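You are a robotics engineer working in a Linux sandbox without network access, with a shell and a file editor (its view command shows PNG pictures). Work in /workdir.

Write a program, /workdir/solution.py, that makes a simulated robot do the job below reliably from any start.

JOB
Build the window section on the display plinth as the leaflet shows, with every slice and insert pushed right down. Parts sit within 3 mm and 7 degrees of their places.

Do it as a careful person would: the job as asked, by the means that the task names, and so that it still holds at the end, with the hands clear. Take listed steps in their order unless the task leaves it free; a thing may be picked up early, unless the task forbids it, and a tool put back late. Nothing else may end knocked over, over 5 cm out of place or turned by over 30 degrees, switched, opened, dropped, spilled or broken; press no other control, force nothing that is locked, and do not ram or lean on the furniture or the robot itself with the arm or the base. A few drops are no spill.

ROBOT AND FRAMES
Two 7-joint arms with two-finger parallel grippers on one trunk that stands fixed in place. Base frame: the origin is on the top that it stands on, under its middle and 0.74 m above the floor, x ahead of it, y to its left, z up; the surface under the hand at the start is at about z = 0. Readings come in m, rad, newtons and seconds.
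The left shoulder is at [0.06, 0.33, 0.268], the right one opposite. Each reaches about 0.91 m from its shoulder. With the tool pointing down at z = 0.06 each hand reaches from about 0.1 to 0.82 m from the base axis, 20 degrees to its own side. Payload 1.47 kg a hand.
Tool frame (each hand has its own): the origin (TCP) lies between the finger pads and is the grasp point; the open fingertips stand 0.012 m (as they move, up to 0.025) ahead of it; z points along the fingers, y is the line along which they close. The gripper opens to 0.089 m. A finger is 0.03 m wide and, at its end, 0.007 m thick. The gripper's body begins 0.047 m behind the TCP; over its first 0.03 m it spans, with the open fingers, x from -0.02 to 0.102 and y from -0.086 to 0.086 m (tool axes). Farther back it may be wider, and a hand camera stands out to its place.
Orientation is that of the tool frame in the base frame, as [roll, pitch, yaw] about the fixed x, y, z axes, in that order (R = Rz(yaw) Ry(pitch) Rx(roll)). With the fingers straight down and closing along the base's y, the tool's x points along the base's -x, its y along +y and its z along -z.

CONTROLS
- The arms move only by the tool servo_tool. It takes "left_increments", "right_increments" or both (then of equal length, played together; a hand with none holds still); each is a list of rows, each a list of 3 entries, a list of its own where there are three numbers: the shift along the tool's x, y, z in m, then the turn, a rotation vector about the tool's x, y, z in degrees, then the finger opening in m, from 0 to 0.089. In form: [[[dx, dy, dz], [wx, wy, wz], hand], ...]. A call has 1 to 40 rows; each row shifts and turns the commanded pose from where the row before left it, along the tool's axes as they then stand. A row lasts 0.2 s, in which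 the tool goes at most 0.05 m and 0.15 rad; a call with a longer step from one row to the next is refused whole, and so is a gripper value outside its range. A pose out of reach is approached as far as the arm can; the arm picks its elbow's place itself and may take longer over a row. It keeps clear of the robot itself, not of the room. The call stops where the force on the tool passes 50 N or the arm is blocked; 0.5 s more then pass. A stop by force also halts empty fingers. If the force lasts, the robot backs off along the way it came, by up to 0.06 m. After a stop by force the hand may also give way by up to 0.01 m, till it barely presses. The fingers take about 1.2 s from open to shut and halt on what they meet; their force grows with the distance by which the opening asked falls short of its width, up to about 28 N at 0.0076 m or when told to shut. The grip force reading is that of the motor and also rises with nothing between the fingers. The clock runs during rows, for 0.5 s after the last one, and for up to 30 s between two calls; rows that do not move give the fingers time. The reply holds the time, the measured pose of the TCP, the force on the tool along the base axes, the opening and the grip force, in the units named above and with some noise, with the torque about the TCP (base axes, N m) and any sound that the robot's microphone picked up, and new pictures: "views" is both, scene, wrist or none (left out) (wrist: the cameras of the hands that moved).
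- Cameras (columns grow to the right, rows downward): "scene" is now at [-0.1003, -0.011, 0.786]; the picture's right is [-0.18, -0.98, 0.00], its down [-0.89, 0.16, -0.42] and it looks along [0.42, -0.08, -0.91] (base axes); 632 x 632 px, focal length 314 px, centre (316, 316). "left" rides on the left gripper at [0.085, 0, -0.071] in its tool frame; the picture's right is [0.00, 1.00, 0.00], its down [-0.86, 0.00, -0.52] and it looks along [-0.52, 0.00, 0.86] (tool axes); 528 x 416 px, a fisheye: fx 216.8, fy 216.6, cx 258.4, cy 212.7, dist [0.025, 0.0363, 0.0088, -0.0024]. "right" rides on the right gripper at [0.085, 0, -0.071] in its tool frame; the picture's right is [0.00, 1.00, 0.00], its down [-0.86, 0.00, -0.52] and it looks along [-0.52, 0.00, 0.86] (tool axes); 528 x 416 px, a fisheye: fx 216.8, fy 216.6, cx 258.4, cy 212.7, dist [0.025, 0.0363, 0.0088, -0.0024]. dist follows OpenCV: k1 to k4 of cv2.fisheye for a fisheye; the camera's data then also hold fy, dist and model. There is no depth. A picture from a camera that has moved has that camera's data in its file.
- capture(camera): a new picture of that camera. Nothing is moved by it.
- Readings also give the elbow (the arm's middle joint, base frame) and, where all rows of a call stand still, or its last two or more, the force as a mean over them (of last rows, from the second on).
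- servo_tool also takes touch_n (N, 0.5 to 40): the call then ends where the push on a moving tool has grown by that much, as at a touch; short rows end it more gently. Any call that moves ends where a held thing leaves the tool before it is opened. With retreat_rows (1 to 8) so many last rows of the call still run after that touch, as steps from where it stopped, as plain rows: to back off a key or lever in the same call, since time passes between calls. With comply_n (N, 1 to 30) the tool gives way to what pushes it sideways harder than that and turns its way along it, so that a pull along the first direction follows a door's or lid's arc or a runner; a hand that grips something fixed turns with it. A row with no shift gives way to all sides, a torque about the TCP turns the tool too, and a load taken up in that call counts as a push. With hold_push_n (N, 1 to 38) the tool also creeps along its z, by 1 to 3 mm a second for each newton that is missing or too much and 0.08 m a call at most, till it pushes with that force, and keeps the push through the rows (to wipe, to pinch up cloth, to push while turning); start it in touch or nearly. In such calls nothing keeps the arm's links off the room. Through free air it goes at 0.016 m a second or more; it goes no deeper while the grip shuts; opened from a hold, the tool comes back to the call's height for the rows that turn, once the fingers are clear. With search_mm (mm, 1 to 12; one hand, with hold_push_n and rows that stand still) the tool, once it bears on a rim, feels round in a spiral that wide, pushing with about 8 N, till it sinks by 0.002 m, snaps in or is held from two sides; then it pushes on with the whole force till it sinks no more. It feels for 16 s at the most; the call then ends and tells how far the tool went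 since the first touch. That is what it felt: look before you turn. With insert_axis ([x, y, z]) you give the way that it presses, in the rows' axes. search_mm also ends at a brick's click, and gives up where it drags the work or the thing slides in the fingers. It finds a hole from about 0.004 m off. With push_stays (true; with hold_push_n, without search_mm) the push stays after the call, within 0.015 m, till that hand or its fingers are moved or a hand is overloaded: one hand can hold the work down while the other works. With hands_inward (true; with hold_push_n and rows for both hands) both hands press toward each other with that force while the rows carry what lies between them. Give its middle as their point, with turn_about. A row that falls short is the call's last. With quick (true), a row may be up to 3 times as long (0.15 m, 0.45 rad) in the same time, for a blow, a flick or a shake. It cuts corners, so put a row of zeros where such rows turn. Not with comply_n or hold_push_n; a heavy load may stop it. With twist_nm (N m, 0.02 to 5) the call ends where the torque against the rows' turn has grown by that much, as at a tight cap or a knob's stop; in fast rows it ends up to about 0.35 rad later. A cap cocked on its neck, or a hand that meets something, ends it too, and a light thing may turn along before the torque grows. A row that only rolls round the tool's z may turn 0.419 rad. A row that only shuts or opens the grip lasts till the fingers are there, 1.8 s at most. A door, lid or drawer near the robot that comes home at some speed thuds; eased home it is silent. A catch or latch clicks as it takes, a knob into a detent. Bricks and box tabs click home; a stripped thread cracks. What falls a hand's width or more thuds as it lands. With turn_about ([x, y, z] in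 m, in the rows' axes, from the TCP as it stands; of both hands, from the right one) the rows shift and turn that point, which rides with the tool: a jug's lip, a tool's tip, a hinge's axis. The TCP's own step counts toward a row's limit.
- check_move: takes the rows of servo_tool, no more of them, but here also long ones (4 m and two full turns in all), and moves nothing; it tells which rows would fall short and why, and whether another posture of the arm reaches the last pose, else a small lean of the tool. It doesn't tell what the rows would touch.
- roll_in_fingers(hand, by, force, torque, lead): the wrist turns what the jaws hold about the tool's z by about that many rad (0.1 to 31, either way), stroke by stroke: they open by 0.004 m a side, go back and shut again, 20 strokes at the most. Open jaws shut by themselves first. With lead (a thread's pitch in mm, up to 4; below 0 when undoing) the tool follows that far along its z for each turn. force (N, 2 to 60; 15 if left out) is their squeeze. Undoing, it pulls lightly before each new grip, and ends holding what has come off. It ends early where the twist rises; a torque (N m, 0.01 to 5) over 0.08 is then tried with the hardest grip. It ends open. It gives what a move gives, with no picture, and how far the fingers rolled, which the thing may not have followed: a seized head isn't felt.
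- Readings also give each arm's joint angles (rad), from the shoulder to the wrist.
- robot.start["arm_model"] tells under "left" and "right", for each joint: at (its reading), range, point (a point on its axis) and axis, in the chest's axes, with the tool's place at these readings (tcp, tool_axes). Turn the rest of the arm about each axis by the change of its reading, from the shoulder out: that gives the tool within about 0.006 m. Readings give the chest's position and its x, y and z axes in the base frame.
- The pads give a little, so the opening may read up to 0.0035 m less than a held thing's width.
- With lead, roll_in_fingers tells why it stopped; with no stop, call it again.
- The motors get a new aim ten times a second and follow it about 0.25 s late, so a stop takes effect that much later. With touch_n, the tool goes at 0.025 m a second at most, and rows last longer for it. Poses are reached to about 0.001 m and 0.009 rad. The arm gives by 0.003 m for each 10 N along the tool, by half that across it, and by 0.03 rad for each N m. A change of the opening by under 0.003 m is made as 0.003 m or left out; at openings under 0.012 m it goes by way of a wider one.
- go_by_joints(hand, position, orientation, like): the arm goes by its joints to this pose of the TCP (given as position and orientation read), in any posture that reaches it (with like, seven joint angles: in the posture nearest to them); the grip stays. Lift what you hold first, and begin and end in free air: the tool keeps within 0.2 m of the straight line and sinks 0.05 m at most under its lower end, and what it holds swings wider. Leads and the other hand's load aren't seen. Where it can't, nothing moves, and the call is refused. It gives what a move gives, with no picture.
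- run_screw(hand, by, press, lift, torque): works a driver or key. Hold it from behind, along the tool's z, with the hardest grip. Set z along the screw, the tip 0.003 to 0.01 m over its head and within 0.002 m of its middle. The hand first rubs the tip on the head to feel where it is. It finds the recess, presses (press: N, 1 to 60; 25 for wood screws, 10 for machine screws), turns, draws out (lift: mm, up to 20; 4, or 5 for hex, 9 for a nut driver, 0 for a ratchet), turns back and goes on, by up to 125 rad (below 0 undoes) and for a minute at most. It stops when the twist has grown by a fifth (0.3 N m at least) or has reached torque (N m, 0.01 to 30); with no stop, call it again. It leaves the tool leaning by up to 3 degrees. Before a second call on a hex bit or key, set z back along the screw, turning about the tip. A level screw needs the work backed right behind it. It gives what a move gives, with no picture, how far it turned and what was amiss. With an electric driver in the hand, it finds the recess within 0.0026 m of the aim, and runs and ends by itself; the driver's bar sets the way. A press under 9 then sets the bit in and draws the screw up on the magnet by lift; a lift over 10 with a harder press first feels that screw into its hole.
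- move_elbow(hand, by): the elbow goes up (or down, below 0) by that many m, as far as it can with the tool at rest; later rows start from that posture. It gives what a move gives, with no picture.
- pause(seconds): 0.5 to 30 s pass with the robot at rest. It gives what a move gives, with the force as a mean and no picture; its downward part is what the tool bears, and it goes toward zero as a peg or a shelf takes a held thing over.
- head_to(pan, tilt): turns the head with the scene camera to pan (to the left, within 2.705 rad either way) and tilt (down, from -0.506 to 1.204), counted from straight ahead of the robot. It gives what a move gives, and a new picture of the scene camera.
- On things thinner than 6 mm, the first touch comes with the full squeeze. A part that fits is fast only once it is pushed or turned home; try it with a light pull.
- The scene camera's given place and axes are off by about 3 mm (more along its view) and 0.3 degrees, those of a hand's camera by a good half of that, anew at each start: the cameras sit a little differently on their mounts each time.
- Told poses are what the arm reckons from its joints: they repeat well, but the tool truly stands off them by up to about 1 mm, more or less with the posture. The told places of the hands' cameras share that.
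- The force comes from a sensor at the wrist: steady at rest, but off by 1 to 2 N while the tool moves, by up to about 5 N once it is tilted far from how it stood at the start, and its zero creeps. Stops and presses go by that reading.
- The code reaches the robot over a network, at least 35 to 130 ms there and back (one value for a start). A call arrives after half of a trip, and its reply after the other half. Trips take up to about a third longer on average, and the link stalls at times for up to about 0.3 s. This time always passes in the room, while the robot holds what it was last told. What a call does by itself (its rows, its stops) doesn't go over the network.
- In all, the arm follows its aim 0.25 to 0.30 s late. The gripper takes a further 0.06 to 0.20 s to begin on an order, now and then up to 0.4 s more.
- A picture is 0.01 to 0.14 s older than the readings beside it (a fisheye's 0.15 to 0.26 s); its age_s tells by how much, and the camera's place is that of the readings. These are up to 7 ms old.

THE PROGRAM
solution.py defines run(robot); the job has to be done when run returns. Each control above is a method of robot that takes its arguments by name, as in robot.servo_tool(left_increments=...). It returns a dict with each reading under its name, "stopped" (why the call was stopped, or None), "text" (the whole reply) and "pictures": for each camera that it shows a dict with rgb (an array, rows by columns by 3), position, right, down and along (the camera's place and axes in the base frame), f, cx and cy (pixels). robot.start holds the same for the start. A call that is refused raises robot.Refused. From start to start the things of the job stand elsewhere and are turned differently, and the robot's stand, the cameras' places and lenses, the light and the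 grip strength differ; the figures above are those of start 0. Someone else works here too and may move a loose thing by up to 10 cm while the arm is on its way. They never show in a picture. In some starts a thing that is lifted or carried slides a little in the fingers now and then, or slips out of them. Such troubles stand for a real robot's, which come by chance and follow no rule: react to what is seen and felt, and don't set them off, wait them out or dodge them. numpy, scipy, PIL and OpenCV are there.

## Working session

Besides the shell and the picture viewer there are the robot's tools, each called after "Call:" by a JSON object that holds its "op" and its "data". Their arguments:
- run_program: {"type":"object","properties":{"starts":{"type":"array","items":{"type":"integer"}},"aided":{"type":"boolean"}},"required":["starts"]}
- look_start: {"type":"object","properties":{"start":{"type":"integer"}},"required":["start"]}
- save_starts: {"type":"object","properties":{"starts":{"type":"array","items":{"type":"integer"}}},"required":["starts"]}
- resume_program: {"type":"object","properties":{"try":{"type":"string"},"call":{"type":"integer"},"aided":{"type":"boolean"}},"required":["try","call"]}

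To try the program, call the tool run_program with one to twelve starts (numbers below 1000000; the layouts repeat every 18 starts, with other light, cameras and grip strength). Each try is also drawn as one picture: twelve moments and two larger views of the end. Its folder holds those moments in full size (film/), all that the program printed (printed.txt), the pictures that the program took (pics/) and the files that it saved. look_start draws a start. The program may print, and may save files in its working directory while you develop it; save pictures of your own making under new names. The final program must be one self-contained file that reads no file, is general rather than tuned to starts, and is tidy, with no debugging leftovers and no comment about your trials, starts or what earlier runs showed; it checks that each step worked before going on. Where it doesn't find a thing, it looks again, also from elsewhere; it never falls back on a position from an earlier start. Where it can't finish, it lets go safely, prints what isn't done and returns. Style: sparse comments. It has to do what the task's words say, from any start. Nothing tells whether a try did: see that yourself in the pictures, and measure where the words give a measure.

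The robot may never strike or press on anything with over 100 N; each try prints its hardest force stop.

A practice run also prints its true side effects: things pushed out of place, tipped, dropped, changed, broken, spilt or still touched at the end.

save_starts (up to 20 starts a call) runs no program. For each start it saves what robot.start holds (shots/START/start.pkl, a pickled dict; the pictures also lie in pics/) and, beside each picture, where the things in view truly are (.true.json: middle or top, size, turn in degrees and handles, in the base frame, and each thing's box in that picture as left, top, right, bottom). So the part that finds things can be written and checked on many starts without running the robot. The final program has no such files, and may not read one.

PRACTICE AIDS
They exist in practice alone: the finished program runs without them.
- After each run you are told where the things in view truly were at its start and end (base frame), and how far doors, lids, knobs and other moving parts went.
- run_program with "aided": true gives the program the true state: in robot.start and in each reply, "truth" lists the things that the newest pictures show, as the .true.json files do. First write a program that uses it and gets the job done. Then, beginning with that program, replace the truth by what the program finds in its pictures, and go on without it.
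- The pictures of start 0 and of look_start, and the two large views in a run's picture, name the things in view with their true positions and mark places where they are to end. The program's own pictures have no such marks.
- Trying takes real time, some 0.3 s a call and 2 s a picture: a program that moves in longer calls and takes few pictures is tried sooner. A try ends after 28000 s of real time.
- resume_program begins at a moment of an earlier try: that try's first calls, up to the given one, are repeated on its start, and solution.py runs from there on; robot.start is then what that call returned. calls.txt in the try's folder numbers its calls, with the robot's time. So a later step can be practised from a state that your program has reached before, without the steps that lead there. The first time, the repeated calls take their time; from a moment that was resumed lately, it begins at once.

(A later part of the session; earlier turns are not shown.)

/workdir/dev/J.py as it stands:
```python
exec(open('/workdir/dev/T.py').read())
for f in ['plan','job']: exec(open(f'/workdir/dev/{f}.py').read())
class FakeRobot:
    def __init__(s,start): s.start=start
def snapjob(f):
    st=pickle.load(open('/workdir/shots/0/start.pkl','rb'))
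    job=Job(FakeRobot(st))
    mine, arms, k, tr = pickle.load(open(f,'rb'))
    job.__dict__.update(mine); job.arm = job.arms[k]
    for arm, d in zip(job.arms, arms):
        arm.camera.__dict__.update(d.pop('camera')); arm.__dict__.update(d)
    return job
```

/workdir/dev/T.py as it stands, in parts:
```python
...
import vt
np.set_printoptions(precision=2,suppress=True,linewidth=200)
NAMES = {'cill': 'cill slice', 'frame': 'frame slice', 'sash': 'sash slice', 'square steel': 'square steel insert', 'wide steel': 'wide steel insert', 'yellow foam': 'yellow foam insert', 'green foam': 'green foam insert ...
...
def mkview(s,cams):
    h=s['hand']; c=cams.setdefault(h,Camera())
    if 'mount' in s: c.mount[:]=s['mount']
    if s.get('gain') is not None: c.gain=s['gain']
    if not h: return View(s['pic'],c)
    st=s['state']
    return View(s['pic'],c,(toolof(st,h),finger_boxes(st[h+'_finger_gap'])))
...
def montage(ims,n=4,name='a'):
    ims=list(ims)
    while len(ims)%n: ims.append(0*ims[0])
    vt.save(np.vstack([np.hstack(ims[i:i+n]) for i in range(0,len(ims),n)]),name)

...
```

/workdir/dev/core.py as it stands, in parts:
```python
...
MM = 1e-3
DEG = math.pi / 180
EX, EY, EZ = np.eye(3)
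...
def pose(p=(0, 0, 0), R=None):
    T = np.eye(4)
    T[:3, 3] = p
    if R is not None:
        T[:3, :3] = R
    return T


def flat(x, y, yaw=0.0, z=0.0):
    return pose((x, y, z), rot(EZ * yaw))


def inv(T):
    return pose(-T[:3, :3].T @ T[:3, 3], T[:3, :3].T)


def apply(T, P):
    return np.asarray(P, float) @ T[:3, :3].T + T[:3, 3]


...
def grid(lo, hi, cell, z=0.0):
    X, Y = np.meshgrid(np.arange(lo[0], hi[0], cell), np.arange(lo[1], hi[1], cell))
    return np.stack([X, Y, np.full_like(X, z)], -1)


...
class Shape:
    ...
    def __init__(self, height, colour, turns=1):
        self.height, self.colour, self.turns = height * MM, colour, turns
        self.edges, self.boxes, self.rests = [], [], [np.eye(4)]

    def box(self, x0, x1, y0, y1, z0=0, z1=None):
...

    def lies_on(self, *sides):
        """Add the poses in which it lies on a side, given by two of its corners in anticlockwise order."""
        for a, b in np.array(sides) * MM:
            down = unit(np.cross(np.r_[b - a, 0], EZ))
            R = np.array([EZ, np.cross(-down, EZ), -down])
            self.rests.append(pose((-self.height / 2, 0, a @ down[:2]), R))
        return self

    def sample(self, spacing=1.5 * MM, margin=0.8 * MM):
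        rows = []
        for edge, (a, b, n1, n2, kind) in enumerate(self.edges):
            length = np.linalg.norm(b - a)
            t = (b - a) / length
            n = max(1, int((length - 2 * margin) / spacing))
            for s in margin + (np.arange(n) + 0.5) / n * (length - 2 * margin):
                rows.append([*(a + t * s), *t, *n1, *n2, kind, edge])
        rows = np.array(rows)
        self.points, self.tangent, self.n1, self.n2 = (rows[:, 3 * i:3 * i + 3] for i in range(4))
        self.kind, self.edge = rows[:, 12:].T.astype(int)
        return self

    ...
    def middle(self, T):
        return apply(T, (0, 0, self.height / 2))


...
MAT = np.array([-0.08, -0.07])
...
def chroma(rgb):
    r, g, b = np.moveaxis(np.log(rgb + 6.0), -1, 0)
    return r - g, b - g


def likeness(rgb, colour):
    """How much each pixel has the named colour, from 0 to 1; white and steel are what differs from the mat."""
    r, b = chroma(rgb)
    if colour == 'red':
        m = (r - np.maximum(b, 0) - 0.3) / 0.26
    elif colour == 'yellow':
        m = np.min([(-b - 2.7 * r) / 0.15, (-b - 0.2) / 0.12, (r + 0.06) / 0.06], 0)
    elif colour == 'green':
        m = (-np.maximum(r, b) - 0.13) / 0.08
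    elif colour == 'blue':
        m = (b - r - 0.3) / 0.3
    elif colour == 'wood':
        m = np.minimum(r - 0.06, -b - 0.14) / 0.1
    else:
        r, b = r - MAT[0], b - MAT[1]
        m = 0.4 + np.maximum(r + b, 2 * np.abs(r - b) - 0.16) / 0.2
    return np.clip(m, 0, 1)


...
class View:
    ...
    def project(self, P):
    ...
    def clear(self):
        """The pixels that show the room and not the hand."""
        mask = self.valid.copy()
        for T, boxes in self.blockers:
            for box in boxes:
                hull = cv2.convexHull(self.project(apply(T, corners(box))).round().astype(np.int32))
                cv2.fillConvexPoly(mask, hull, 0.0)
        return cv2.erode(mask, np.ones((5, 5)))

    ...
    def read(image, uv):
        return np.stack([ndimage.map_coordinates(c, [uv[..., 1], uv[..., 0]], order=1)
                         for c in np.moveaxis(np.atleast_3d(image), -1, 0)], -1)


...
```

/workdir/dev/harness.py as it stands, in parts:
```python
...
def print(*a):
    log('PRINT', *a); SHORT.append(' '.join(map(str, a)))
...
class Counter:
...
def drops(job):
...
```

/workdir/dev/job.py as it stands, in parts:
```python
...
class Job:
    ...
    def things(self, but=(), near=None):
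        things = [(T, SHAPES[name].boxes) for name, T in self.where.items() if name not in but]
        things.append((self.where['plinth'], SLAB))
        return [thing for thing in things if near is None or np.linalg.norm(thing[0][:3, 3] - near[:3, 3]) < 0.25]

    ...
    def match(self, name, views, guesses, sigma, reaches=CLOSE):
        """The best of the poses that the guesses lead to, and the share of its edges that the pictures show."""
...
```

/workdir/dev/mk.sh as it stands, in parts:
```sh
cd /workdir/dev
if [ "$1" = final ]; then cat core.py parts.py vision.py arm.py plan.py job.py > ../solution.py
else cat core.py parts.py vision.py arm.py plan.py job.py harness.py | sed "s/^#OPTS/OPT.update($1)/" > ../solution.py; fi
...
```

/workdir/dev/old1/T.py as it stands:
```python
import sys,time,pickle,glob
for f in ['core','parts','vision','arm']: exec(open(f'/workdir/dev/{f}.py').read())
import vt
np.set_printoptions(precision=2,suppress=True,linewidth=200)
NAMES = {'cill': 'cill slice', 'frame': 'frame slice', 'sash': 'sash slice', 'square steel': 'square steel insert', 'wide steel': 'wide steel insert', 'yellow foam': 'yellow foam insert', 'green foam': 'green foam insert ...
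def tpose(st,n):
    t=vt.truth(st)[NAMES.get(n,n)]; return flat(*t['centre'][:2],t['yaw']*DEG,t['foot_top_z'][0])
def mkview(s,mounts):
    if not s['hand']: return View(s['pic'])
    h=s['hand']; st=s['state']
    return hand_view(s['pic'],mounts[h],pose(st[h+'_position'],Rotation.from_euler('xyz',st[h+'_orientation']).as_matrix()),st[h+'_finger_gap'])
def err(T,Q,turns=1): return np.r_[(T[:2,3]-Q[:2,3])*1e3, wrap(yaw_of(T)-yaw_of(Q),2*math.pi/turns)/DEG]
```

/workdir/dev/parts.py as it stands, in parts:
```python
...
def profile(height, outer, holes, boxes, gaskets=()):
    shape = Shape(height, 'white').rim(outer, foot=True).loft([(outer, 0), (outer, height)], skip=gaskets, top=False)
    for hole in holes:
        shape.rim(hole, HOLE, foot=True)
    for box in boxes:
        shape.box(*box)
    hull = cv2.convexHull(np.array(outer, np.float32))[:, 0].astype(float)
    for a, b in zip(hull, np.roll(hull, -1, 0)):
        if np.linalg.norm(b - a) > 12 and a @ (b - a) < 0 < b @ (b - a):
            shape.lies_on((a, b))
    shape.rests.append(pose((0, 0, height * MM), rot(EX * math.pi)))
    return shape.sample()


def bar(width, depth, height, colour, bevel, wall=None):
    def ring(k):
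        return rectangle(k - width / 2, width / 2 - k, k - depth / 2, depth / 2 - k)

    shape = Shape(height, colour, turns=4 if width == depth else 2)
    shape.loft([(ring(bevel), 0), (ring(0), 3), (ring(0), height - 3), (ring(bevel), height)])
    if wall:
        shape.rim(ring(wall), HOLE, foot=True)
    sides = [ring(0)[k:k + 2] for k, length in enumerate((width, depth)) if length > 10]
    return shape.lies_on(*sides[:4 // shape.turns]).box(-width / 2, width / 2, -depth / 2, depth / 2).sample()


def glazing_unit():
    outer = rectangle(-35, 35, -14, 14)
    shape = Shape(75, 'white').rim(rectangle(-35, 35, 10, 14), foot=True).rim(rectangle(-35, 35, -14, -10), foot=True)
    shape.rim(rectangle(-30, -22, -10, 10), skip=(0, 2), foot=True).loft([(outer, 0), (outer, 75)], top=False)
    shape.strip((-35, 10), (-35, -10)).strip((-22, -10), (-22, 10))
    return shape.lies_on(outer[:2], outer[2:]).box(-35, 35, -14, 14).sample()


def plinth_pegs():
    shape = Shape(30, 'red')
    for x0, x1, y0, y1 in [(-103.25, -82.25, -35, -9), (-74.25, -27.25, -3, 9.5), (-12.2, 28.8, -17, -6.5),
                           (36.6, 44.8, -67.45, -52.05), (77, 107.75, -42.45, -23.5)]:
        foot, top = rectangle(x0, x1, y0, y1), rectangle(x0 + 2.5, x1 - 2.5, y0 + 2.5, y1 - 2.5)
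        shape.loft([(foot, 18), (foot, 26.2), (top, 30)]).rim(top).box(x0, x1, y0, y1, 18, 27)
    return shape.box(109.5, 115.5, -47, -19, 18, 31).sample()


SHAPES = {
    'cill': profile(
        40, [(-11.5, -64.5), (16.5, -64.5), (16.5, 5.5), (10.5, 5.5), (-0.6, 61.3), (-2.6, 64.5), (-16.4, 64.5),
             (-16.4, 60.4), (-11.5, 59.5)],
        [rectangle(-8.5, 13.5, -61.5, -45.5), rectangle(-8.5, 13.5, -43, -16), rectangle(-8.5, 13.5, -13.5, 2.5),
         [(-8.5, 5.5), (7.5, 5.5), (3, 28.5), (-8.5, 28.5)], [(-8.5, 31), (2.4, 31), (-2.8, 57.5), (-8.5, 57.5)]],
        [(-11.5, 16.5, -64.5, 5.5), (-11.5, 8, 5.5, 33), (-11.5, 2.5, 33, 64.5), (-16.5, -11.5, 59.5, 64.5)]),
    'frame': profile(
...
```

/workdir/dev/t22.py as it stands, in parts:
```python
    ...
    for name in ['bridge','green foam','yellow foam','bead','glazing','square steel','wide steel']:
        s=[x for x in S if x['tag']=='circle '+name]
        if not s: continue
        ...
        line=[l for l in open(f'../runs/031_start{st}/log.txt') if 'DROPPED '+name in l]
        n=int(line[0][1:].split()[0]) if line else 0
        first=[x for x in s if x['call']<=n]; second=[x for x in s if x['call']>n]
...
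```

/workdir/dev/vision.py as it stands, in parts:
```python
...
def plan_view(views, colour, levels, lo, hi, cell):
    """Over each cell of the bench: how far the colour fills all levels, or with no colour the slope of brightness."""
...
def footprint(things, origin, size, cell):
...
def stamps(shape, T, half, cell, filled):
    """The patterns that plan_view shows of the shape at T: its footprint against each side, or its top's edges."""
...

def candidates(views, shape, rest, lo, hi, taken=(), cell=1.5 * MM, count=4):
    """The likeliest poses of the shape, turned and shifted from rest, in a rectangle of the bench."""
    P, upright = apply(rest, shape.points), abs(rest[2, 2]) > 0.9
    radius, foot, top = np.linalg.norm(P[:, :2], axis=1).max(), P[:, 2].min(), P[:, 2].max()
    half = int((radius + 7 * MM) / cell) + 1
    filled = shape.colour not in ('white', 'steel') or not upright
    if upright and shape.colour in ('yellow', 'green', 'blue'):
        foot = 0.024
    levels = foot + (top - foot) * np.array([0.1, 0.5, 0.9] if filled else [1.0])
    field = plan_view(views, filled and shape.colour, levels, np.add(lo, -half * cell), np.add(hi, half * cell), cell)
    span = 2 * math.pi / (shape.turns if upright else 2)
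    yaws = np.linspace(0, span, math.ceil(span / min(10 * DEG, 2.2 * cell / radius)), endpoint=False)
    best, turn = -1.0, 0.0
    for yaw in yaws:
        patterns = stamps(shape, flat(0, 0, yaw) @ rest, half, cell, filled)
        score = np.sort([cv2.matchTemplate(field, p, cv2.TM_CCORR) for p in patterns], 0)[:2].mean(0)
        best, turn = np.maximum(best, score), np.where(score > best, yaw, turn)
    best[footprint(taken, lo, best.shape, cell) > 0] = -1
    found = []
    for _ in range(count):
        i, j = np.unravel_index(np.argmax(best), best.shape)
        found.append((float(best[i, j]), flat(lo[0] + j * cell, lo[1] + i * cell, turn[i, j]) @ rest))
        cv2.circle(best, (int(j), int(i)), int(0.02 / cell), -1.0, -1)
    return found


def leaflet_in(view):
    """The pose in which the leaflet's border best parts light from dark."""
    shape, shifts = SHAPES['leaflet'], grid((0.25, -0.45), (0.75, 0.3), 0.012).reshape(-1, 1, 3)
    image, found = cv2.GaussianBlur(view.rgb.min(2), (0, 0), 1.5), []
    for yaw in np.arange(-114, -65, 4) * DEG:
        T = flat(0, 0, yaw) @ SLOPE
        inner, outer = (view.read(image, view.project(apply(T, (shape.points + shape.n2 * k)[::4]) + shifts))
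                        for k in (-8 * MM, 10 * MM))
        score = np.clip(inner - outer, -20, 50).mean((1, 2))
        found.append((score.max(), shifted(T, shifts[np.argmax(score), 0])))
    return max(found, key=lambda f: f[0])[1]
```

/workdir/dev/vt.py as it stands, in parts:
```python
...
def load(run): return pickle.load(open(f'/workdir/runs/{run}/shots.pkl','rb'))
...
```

View /workdir/v/a.png

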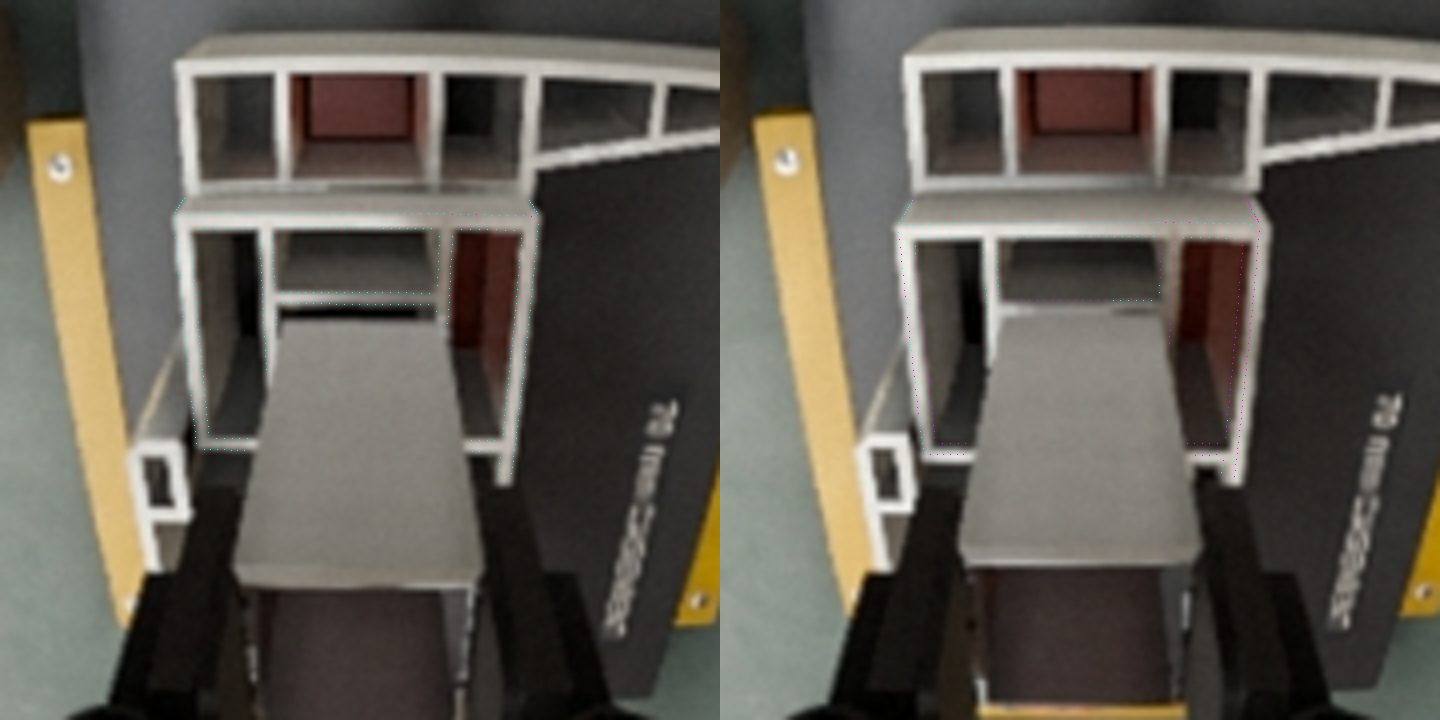

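```bash
cd /workdir/dev; python3 -c "
import vt,collections
print(collections.Counter(s['tag'] for s in vt.load('031_start0')))"; sed -i "s/x\['tag'\]=='circle '+name/x['tag'] in ('circle '+name,' '+name)/" t22.py; python3 t22.py
```

```text
Counter({'prepare/circle ': 10, ' bridge': 9, ' green foam': 9, ' yellow foam': 9, ' bead': 9, ' glazing': 9, ' square steel': 9, ' wide steel': 9, 'prepare/survey ': 8, 'side_view bridge': 1, 'side_view green foam': 1, 'side_view yellow foam': 1})
0 0 bridge 5 4 [ 433. -210.   15.] 93.0 103 [0.0, 0.03] dist 58
1 0 green foam 5 4 [347. -78.  26.] 67.0 93 [0.018, 0.034] dist 78
2 0 yellow foam 5 4 [411. -71.  46.] 3.0 27 [0.004, 0.088] dist 5
3 0 bead 5 4 [ 384. -434.   11.] -79.0 90 [0.0, 0.022] dist 80
4 0 glazing 5 4 [ 369. -348.   14.] -142.0 90 [0.0, 0.028] dist 20
5 0 square steel 5 4 [ 406. -480.   15.] -154.0 90 [0.0, 0.031] dist 16
6 0 wide steel 5 4 [337. 236.  16.] -15.0 90 [0.0, 0.032] dist 24
7 1 bridge 5 4 [ 519. -182.   15.] 95.0 106 [-0.001, 0.03] dist 57
8 1 green foam 5 4 [507. -69.  55.] 5.0 41 [0.021, 0.089] dist 21
9 1 bead 5 4 [ 331. -404.   45.] -66.0 0 [0.0, 0.09] dist 23
10 1 glazing 5 4 [ 423. -393.   38.] 157.0 0 [0.0, 0.075] dist 30
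11 1 square steel 5 4 [ 330. -533.   37.] 152.0 0 [0.0, 0.074] dist 36
12 1 wide steel 5 4 [388. 314.  42.] 69.0 0 [0.0, 0.084] dist 37
13 3 bridge 5 4 [ 514. -228.   15.] 85.0 106 [-0.001, 0.03] dist 58
14 3 green foam 5 2 [ 564. -121.   28.] -95.0 95 [0.018, 0.037] dist 36
15 3 yellow foam 5 4 [ 540. -111.   40.] 3.0 90 [0.034, 0.046] dist 22
16 3 bead 5 4 [ 372. -491.   10.] -1.0 90 [0.0, 0.02] dist 41
17 3 glazing 5 3 [ 572. -294.   14.] -91.0 90 [0.0, 0.028] dist 18
18 3 square steel 5 4 [ 426. -521.   15.] -9.0 90 [0.0, 0.031] dist 18
19 3 wide steel 5 4 [364. 312.  20.] 3.0 90 [0.0, 0.041] dist 30
20 4 bridge 5 2 [517. -89.   3.] 93.0 90 [0.0, 0.005] dist 56
21 4 green foam 5 4 [465. -50.  55.] -3.0 38 [0.018, 0.092] dist 21
22 4 bead 5 4 [ 379. -417.   45.] -120.0 0 [0.0, 0.09] dist 29
23 4 glazing 5 4 [ 408. -335.   14.] 5.0 90 [0.0, 0.028] dist 9
24 4 square steel 5 4 [ 294. -458.   15.] -13.0 90 [0.0, 0.031] dist 63
25 4 wide steel 5 4 [426. 241.  16.] -7.0 90 [0.0, 0.032] dist 22
26 6 bridge 5 4 [ 531. -104.   61.] -93.0 36 [0.021, 0.101] dist 25
27 6 yellow foam 5 4 [526.   7.  18.] -14.0 109 [-0.001, 0.037] dist 55
28 6 bead 5 4 [ 423. -341.   45.] -74.0 0 [0.0, 0.09] dist 24
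29 6 glazing 5 4 [ 325. -320.   14.] 160.0 90 [0.0, 0.028] dist 20
30 6 square steel 5 4 [ 434. -423.   15.] 120.0 90 [0.0, 0.031] dist 9
31 6 wide steel 5 4 [340. 355.  16.] -48.0 90 [0.0, 0.032] dist 27
32 12 bridge 5 4 [432. -28.  15.] -85.0 74 [-0.001, 0.03] dist 56
33 12 green foam 5 2 [460.  89.  27.] -69.0 95 [0.018, 0.037] dist 40Traceback (most recent call last):
  File "/workdir/dev/t22.py", line 12, in <module>
    p=np.array(line[0].split(name)[1].split('[')[1].split(']')[0].split(),float)*MM
               ~~~~^^^
IndexError: list index out of range
```

```bash
cd /workdir/dev; sed -i "s/        n=int(line/        if not line: continue\n        s=s[1:]\n        n=int(line/" t22.py; python3 t22.py | tail -6
```

```text
33 12 green foam 4 2 [460.  89.  27.] -69.0 95 [0.018, 0.037] dist 40
34 12 bead 4 4 [ 312. -396.   10.] -11.0 90 [0.0, 0.02] dist 24
35 12 glazing 4 4 [ 389. -300.   14.] -1.0 90 [0.0, 0.028] dist 15
36 12 square steel 4 4 [ 393. -527.   37.] -49.0 0 [0.0, 0.074] dist 31
37 12 wide steel 4 4 [459. 460.  42.] -178.0 0 [0.0, 0.084] dist 34
{'name': 'blue glazing bridge', 'centre': [0.433, -0.21, 0.015], 'size': [0.005, 0.028, 0.094], 'yaw': 93.0, 'tilt': 103, 'foot_top_z': [0.0, 0.03]}
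```

View /workdir/v/a.png

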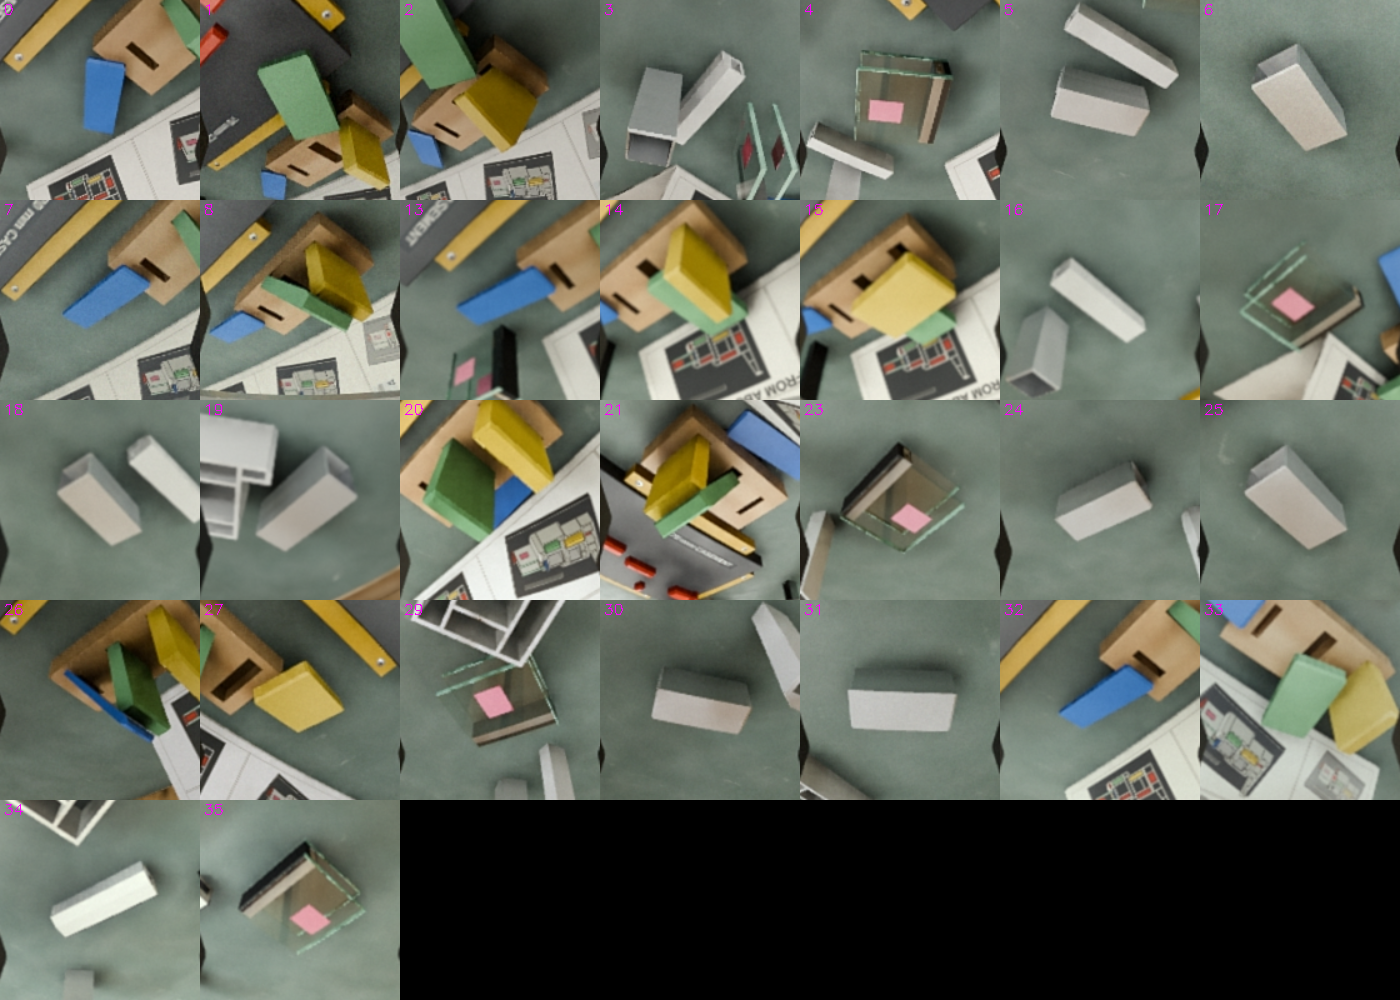

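```bash
cd /workdir/dev; cat > t23.py <<'E'
exec(open('J.py').read())
D=pickle.load(open('../v/drops.pkl','rb')); ims=[]
for i in (4,17,23,29,35):
    d=D[i]; t=d['t']; a=t['yaw']*DEG; ex=np.array([math.cos(a),math.sin(a),0]); ey=np.cross(EZ,ex)
    for s in d['second'][:2]:
        v=mkview(s,{})
        u=(np.arange(300)-149.5)*MM/3
        P=np.r_[t['centre'][:2],0.028]+u[None,:,None]*ex-u[:,None,None]*ey
        im=np.clip(v.read(v.rgb,v.project(P)),0,255)
        r,b=chroma(im); m=(r>0.2)&(b>-0.02)&(im[...,0]>120)
        n,lab,st,c=cv2.connectedComponentsWithStats(m.astype(np.uint8)); k=1+np.argmax(st[1:,4]); x,y,w,h=st[k,:4]
        print(i,'x',(x-150)/3,(x+w-150)/3,'y',(150-y-h)/3,(150-y)/3,'rgb',np.median(im[lab==k],0),np.median(r[lab==k]),np.median(b[lab==k]))
        ims.append(vt.grid(im.astype(np.uint8),0.1,0.1,MM/3))
montage(ims,5)
E
python3 t23.py
```

```text
4 x -1.3333333333333333 25.666666666666668 y -11.0 11.666666666666666 rgb [224.17 163.4  172.76] 0.30255556 0.051918745
4 x -1.3333333333333333 23.666666666666668 y -11.333333333333334 10.666666666666666 rgb [207.69 160.   166.82] 0.25240755 0.03939295
17 x -3.6666666666666665 23.666666666666668 y -11.666666666666666 11.0 rgb [218.72 155.07 161.89] 0.32747698 0.038007498
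17 x -4.0 23.333333333333332 y -11.666666666666666 10.666666666666666 rgb [230.43 176.   180.46] 0.25455785 0.021665335
23 x -2.0 25.333333333333332 y -11.666666666666666 10.333333333333334 rgb [224.54 167.13 177.3 ] 0.28355122 0.054918766
23 x -3.0 24.666666666666668 y -12.0 11.0 rgb [219.16 170.14 179.54] 0.23870492 0.049746275
29 x -2.6666666666666665 25.333333333333332 y -10.666666666666666 12.0 rgb [223.47 156.96 171.19] 0.33671522 0.07985163
29 x -1.6666666666666667 25.0 y -10.666666666666666 11.666666666666666 rgb [222.02 161.44 174.28] 0.30684137 0.07307243
35 x -2.3333333333333335 24.0 y -11.0 10.333333333333334 rgb [228.73 162.45 170.17] 0.33011866 0.044873238Traceback (most recent call last):
  File "/workdir/dev/t23.py", line 11, in <module>
    n,lab,st,c=cv2.connectedComponentsWithStats(m.astype(np.uint8)); k=1+np.argmax(st[1:,4]); x,y,w,h=st[k,:4]
                                                                         ~~~~~~~~~^^^^^^^^^^
    return _wrapfunc(a, 'argmax', axis=axis, out=out, **kwds)
    return bound(*args, **kwds)
ValueError: attempt to get argmax of an empty sequence
```

View /workdir/v/a.png

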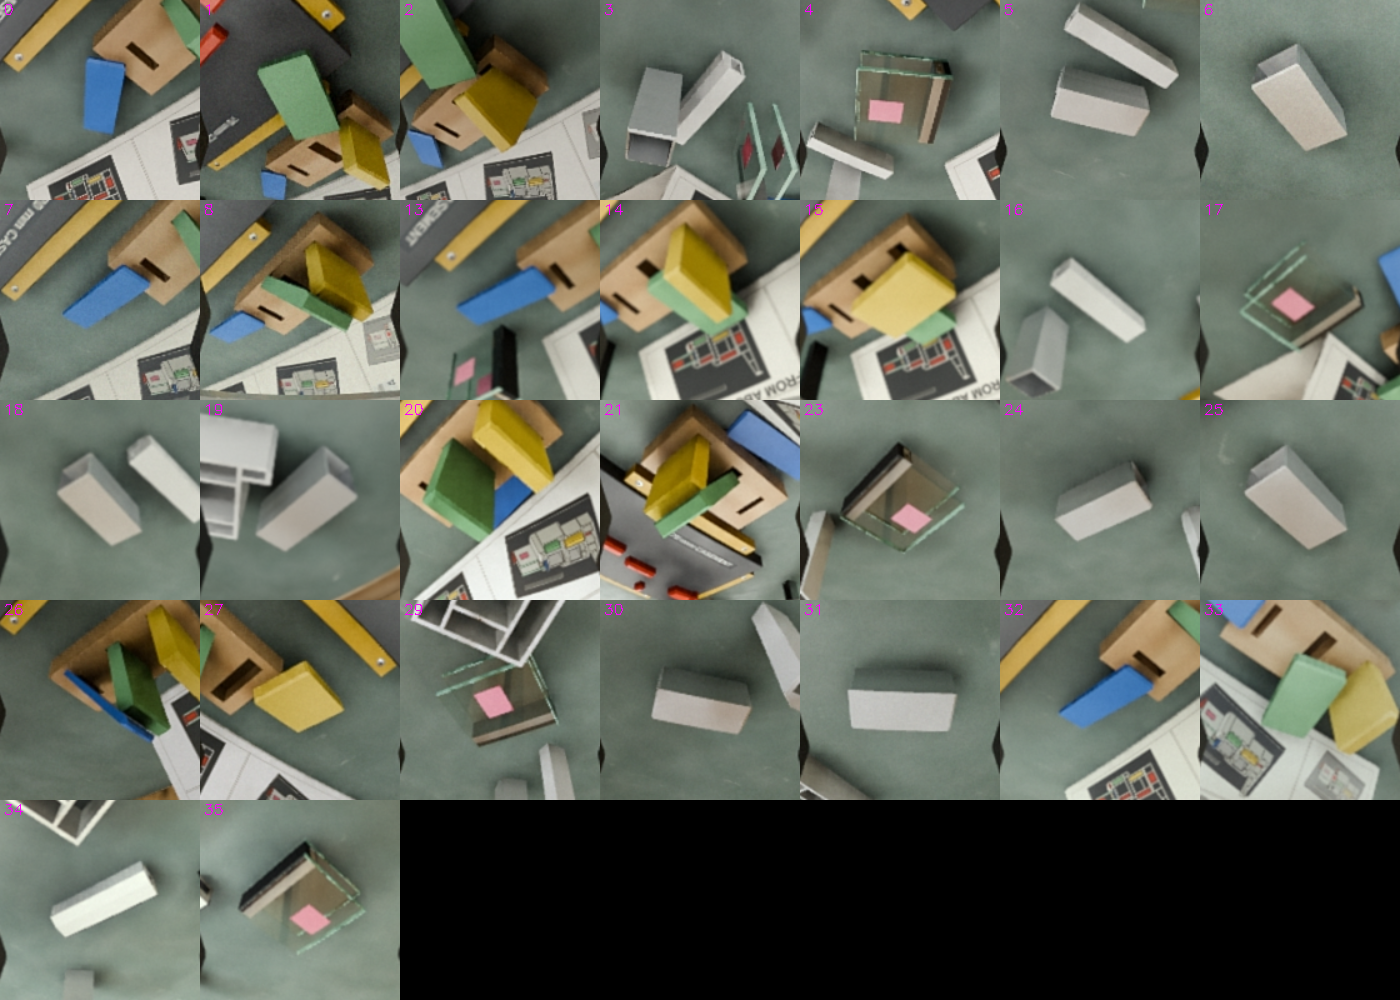

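```bash
cd /workdir/dev; cp -r /workdir/dev/{core,parts,vision,arm,plan,job,harness}.py /tmp/ ; mkdir -p old2; cp core.py parts.py vision.py arm.py plan.py job.py harness.py old2/
python3 - <<'E'
s=open('core.py').read()
s=s.replace('''    """How much each pixel has the named colour, from 0 to 1; white and steel are what differs from the mat."""''','''    """How much each pixel has the named colour, from 0 to 1; white and steel are greys lighter than the deck."""''')
s=s.replace('''    else:
        r, b = r - MAT[0], b - MAT[1]
        m = 0.4 + np.maximum(r + b, 2 * np.abs(r - b) - 0.16) / 0.2
''','''    elif colour == 'pink':
        m = np.minimum(r - 0.14, b + 0.05) / 0.06
    else:
        m = np.min([(r + b - MAT.sum() - 0.02) / 0.08, (0.18 - np.hypot(r, b)) / 0.05,
                    (rgb[..., 1] / np.median(rgb[..., 1]) - 0.7) / 0.25], 0)
''')
s=s.replace('''        self.edges, self.boxes, self.rests = [], [], [np.eye(4)]
''','''        self.edges, self.boxes, self.mark = [], [], None
''')
a=s.index("    def lies_on(self"); b=s.index("    def sample(self")
s=s[:a]+'''    def marked(self, colour, x0, x1, y0, y1, z0, z1):
        """Name the box by whose colour it is sought when it has tumbled, if that isn't its first box."""
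        self.mark = colour, np.array([[x0, y0, z0], [x1, y1, z1]]) * MM
        return self

'''+s[b:]
open('core.py','w').write(s)

s=open('parts.py').read()
a=s.index("    hull = cv2.convexHull"); b=s.index("    return shape.sample()")
s=s[:a]+s[b:]
s=s.replace('''    sides = [ring(0)[k:k + 2] for k, length in enumerate((width, depth)) if length > 10]
    return shape.lies_on(*sides[:4 // shape.turns]).box(''','''    return shape.box(''')
s=s.replace("return shape.lies_on(outer[:2], outer[2:]).box(-35, 35, -14, 14).sample()","return shape.box(-35, 35, -14, 14).marked('pink', -2, 24, 13, 15, 26.5, 48.5).sample()")
s=s.replace("(-16.5, -11.5, 59.5, 64.5)]),","(-16.5, -11.5, 59.5, 64.5)],\n    ).marked('white', -11.5, 12.5, -64.5, 64.5, 0, 40),")
open('parts.py','w').write(s)

s=open('vision.py').read()
a=s.index("def candidates("); b=s.index("    best[footprint(taken")
s=s[:a]+'''def candidates(views, shape, lo, hi, taken=(), cell=1.5 * MM, count=4):
    """The likeliest poses of the shape standing in a rectangle of the bench."""
    radius, foot = np.linalg.norm(shape.points[:, :2], axis=1).max(), shape.points[:, 2].min()
    half = int((radius + 7 * MM) / cell) + 1
    filled = shape.colour not in ('white', 'steel')
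    levels = foot + (shape.height - foot) * np.array([0.1, 0.5, 0.9] if filled else [1.0])
    field = plan_view(views, filled and shape.colour, levels, np.add(lo, -half * cell), np.add(hi, half * cell), cell)
    span = 2 * math.pi / (shape.turns if shape.turns > 1 else 1)
    best, turn = -1.0, 0.0
    for yaw in np.linspace(0, span, math.ceil(span / min(10 * DEG, 2.2 * cell / radius)), endpoint=False):
        patterns = stamps(shape, flat(0, 0, yaw), half, cell, filled)
        score = np.sort([cv2.matchTemplate(field, p, cv2.TM_CCORR) for p in patterns], 0)[:2].mean(0)
        best, turn = np.maximum(best, score), np.where(score > best, yaw, turn)
'''.replace("(shape.turns if shape.turns > 1 else 1)","shape.turns")+s[b:]
s=s.replace("turn[i, j]) @ rest))","turn[i, j])))")
s=s.replace('''def leaflet_in(view):''','''def colour_cloud(views, colour, lo, hi, cell, taken):
    """For each small cube over the bench, indexed z, y, x: how far all views see the colour there."""
    P = np.stack([grid(lo, hi, cell, z) for z in np.arange(0, 0.15, cell)])
    total, weight = 0, 0.5
    for v in views:
        uv = v.project(P).astype(np.float32).reshape(-1, P.shape[2], 2)
        like, clear = (cv2.remap(image.astype(np.float32), uv, None, cv2.INTER_LINEAR)
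                       for image in (likeness(cv2.GaussianBlur(v.rgb, (0, 0), 0.7), colour), v.clear))
        total, weight = total + like * clear, weight + clear
    cloud = (total / weight).reshape(P.shape[:3]) ** 2
    for T, boxes in taken:
        Q = apply(inv(T), P)
        for low, high in boxes:
            cloud[((Q > low - MM) & (Q < high + MM)).all(-1)] = 0
    return cloud


def tumbled(views, shape, lo, hi, taken, cell=3 * MM, count=3):
    """The likeliest poses of the shape lying anyhow in a rectangle of the bench, each with its look-alikes."""
    colour, box = shape.mark or (shape.colour, shape.boxes[0])
    cloud, half = colour_cloud(views, colour, lo, hi, cell, taken), (box[1] - box[0]) / 2
    lattice = np.array([k for k in itertools.product((-1, -0.4, 0.4, 1), repeat=3) if np.abs(k).max() == 1])
    points = np.vstack([lattice * (half - 1 * MM), lattice * half + np.trunc(lattice) * 5 * MM])
    signs, rng = np.repeat([1, -0.7], len(lattice)) / len(lattice), np.random.default_rng(0)
    alike = [R for R in Rotation.create_group('O').as_matrix() if np.all(np.abs(R) @ half < 1.3 * half)]
    blobs, found = ndimage.gaussian_filter(cloud, np.median(half) / 2 / cell), []
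    for _ in range(count):
        z, y, x = np.unravel_index(np.argmax(blobs), blobs.shape)
        blobs[:, max(0, y - 13):y + 14, max(0, x - 13):x + 14] = -1
        at, turn = np.tile(np.array([x, y, z]) * cell, (1500, 1)), Rotation.random(1500, rng)
        for spread in np.geomspace(1, 0.06, 20):
            at = at + rng.normal(0, 9 * MM * spread, at.shape)
            turn = Rotation.from_rotvec(rng.normal(0, 0.3 * spread, at.shape)) * turn
            cubes = (at[:, :, None] + turn.as_matrix() @ points.T) / cell
            score = ndimage.map_coordinates(cloud, cubes.swapaxes(0, 1)[::-1], order=1) @ signs
            keep = np.repeat(np.argsort(-score)[:60], 15)
            at, turn = at[keep], turn[keep]
        T = pose(at[0] + np.r_[lo, 0], turn[0].as_matrix())
        found.append((score.max(), [T @ pose(R=R) @ pose(-box.mean(0)) for R in alike]))
    return sorted(found, key=lambda f: -f[0])


def leaflet_in(view):''')
open('vision.py','w').write(s)
E
cat > t24.py <<'E'
exec(open('J.py').read())
D=pickle.load(open('../v/drops.pkl','rb'))
job=Job(FakeRobot(pickle.load(open('/workdir/shots/0/start.pkl','rb'))))
sel=[int(a) for a in sys.argv[1:]] or range(len(D)); ims=[]
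TUMBLED=[5*MM]*3+[8*DEG]*3
for i in sel:
    d=D[i]; t=d['t']; name=d['name']; shape=SHAPES[name]
    if t['tilt']<20: continue
    cams={}; views=[mkview(s,cams) for s in d['first']]; job.where=dict(d['first'][0]['where'])
    for e in D[:i]:
        if e['st']==d['st']: job.where.pop(e['name'],None)
    t0=time.time(); area=d['p'][:2]+[[-0.16],[0.16]]
    F=tumbled(views,shape,*area,job.things([name])); t1=time.time()
    out=[]
    for sc,G in F:
        T,q=job.match(name,views,G,TUMBLED); out.append((q,sc,T,G[0]))
    def show(q,sc,T,G): return f'q {q:.2f} sc {sc:.2f} err {(shape.middle(T)-t["centre"])/MM} tilt {math.acos(T[2,2])/DEG:.0f}/{t["tilt"]}'
    b=max(out,key=lambda o:o[0]+o[1])
    print(i,name,show(*b),'| all',[f'{o[0]:.2f}/{o[1]:.2f}' for o in out],f'{t1-t0:.0f}s {time.time()-t1:.0f}s',flush=True)
E
sed -i 's/precision=2/precision=1/' T.py; python3 t24.py
```

```text
0 bridge q 0.66 sc 0.42 err [ 0.2 -0.2  0.3] tilt 76/103 | all ['0.66/0.42', '0.66/0.42', '0.27/0.07'] 1s 1s
1 green foam q 0.78 sc 0.39 err [-1.   1.6 -0.5] tilt 87/93 | all ['0.78/0.39', '0.78/0.38', '0.19/0.30'] 1s 1s
2 yellow foam q 0.75 sc 0.43 err [-0.3  0.2  0.3] tilt 153/27 | all ['0.75/0.43', '0.35/0.42', '0.34/0.41'] 1s 1s
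3 bead q 0.83 sc 0.49 err [ 0.1 -0.7  0. ] tilt 90/90 | all ['0.83/0.49', '0.83/0.49', '0.08/0.23'] 1s 2s
4 glazing q 0.17 sc 0.55 err [-4.3  3.9 16.9] tilt 58/90 | all ['0.17/0.55', '0.12/0.08', '0.11/0.06'] 1s 3s
5 square steel q 0.64 sc 0.44 err [-0.4 -0.6  0.2] tilt 90/90 | all ['0.64/0.44', '0.20/0.41', '0.20/0.41'] 1s 2s
6 wide steel q 0.70 sc 0.47 err [-1.4  0.2  0. ] tilt 90/90 | all ['0.70/0.47', '0.70/0.47', '0.70/0.47'] 1s 2s
7 bridge q 0.69 sc 0.24 err [ 0.5 -0.5  0.6] tilt 107/106 | all ['0.69/0.24', '0.69/0.24', '0.32/0.04'] 1s 1s
8 green foam q 0.78 sc 0.25 err [ 0.3 -0.8 -0.4] tilt 139/41 | all ['0.78/0.25', '0.23/0.21', '0.23/0.19'] 1s 1s
13 bridge q 0.62 sc 0.29 err [-0.4  0.5  0.9] tilt 108/106 | all ['0.62/0.29', '0.62/0.29', '0.31/0.16'] 1s 1s
14 green foam q 0.64 sc 0.36 err [-0.3  0.8 -0.6] tilt 98/95 | all ['0.64/0.36', '0.63/0.36', '0.25/0.05'] 1s 1s
15 yellow foam q 0.75 sc 0.47 err [-0.2  0.4 -0.1] tilt 90/90 | all ['0.75/0.47', '0.75/0.46', '0.39/0.16'] 1s 1s
16 bead q 0.69 sc 0.53 err [-0.2  0.6  0. ] tilt 91/90 | all ['0.69/0.53', '0.69/0.53', '0.09/0.18'] 1s 2s
17 glazing q 0.15 sc 0.52 err [ 14.2 -15.9   7.3] tilt 130/90 | all ['0.15/0.52', '0.09/0.08', '0.09/0.07'] 1s 2s
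18 square steel q 0.75 sc 0.44 err [-0.8  0.3  0.8] tilt 90/90 | all ['0.75/0.44', '0.15/0.39', '0.27/0.31'] 1s 2s
19 wide steel q 0.69 sc 0.41 err [-1.1  0.5  0.4] tilt 90/90 | all ['0.69/0.41', '0.69/0.41', '0.09/0.12'] 1s 2s
20 bridge q 0.62 sc 0.44 err [ 0.5  0.4 -0.4] tilt 87/90 | all ['0.62/0.44', '0.61/0.44', '0.22/0.06'] 1s 1s
21 green foam q 0.73 sc 0.35 err [ 0.7 -0.8 -0.9] tilt 143/38 | all ['0.72/0.35', '0.73/0.35', '0.18/0.22'] 1s 1s
23 glazing q 0.14 sc 0.53 err [-4.4 -7.3  5.9] tilt 39/90 | all ['0.14/0.53', '0.09/0.08', '0.16/0.07'] 1s 3s
24 square steel q 0.64 sc 0.39 err [0.6 0.  0.1] tilt 91/90 | all ['0.12/0.44', '0.64/0.39', '0.07/0.37'] 1s 2s
25 wide steel q 0.70 sc 0.48 err [ 1.5 -1.9  0.7] tilt 90/90 | all ['0.70/0.48', '0.71/0.48', '0.20/0.26'] 1s 2s
26 bridge q 0.84 sc 0.48 err [-0.4  0.4 -0.5] tilt 36/36 | all ['0.84/0.48', '0.84/0.48', '0.18/0.23'] 1s 1s
27 yellow foam q 0.79 sc 0.53 err [-0.8  0.4 -0.1] tilt 71/109 | all ['0.79/0.53', '0.79/0.53', '0.79/0.53'] 1s 1s
29 glazing q 0.19 sc 0.54 err [5.  5.2 7.4] tilt 29/90 | all ['0.19/0.54', '0.14/0.08', '0.10/0.07'] 1s 3s
30 square steel q 0.59 sc 0.39 err [-0.9  0.4  0.3] tilt 90/90 | all ['0.59/0.39', '0.35/0.39', '0.15/0.21'] 1s 2s
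31 wide steel q 0.65 sc 0.48 err [-0.9  1.2 -0.1] tilt 91/90 | all ['0.65/0.48', '0.14/0.13', '0.08/0.13'] 1s 2s
32 bridge q 0.66 sc 0.31 err [ 0.2 -2.9 -1.9] tilt 73/74 | all ['0.66/0.31', '0.27/0.31', '0.15/0.05'] 1s 1s
33 green foam q 0.64 sc 0.23 err [ 0.8 -1.4  0.2] tilt 84/95 | all ['0.62/0.23', '0.64/0.23', '0.19/0.03'] 1s 1s
34 bead q 0.72 sc 0.24 err [-0.2 -0.3 -0.9] tilt 90/90 | all ['0.72/0.24', '0.23/0.16', '0.08/0.14'] 1s 2s
35 glazing q 0.13 sc 0.35 err [-5.6  9.1 21.1] tilt 123/90 | all ['0.13/0.35', '0.09/0.07', '0.10/0.05'] 1s 2s
```

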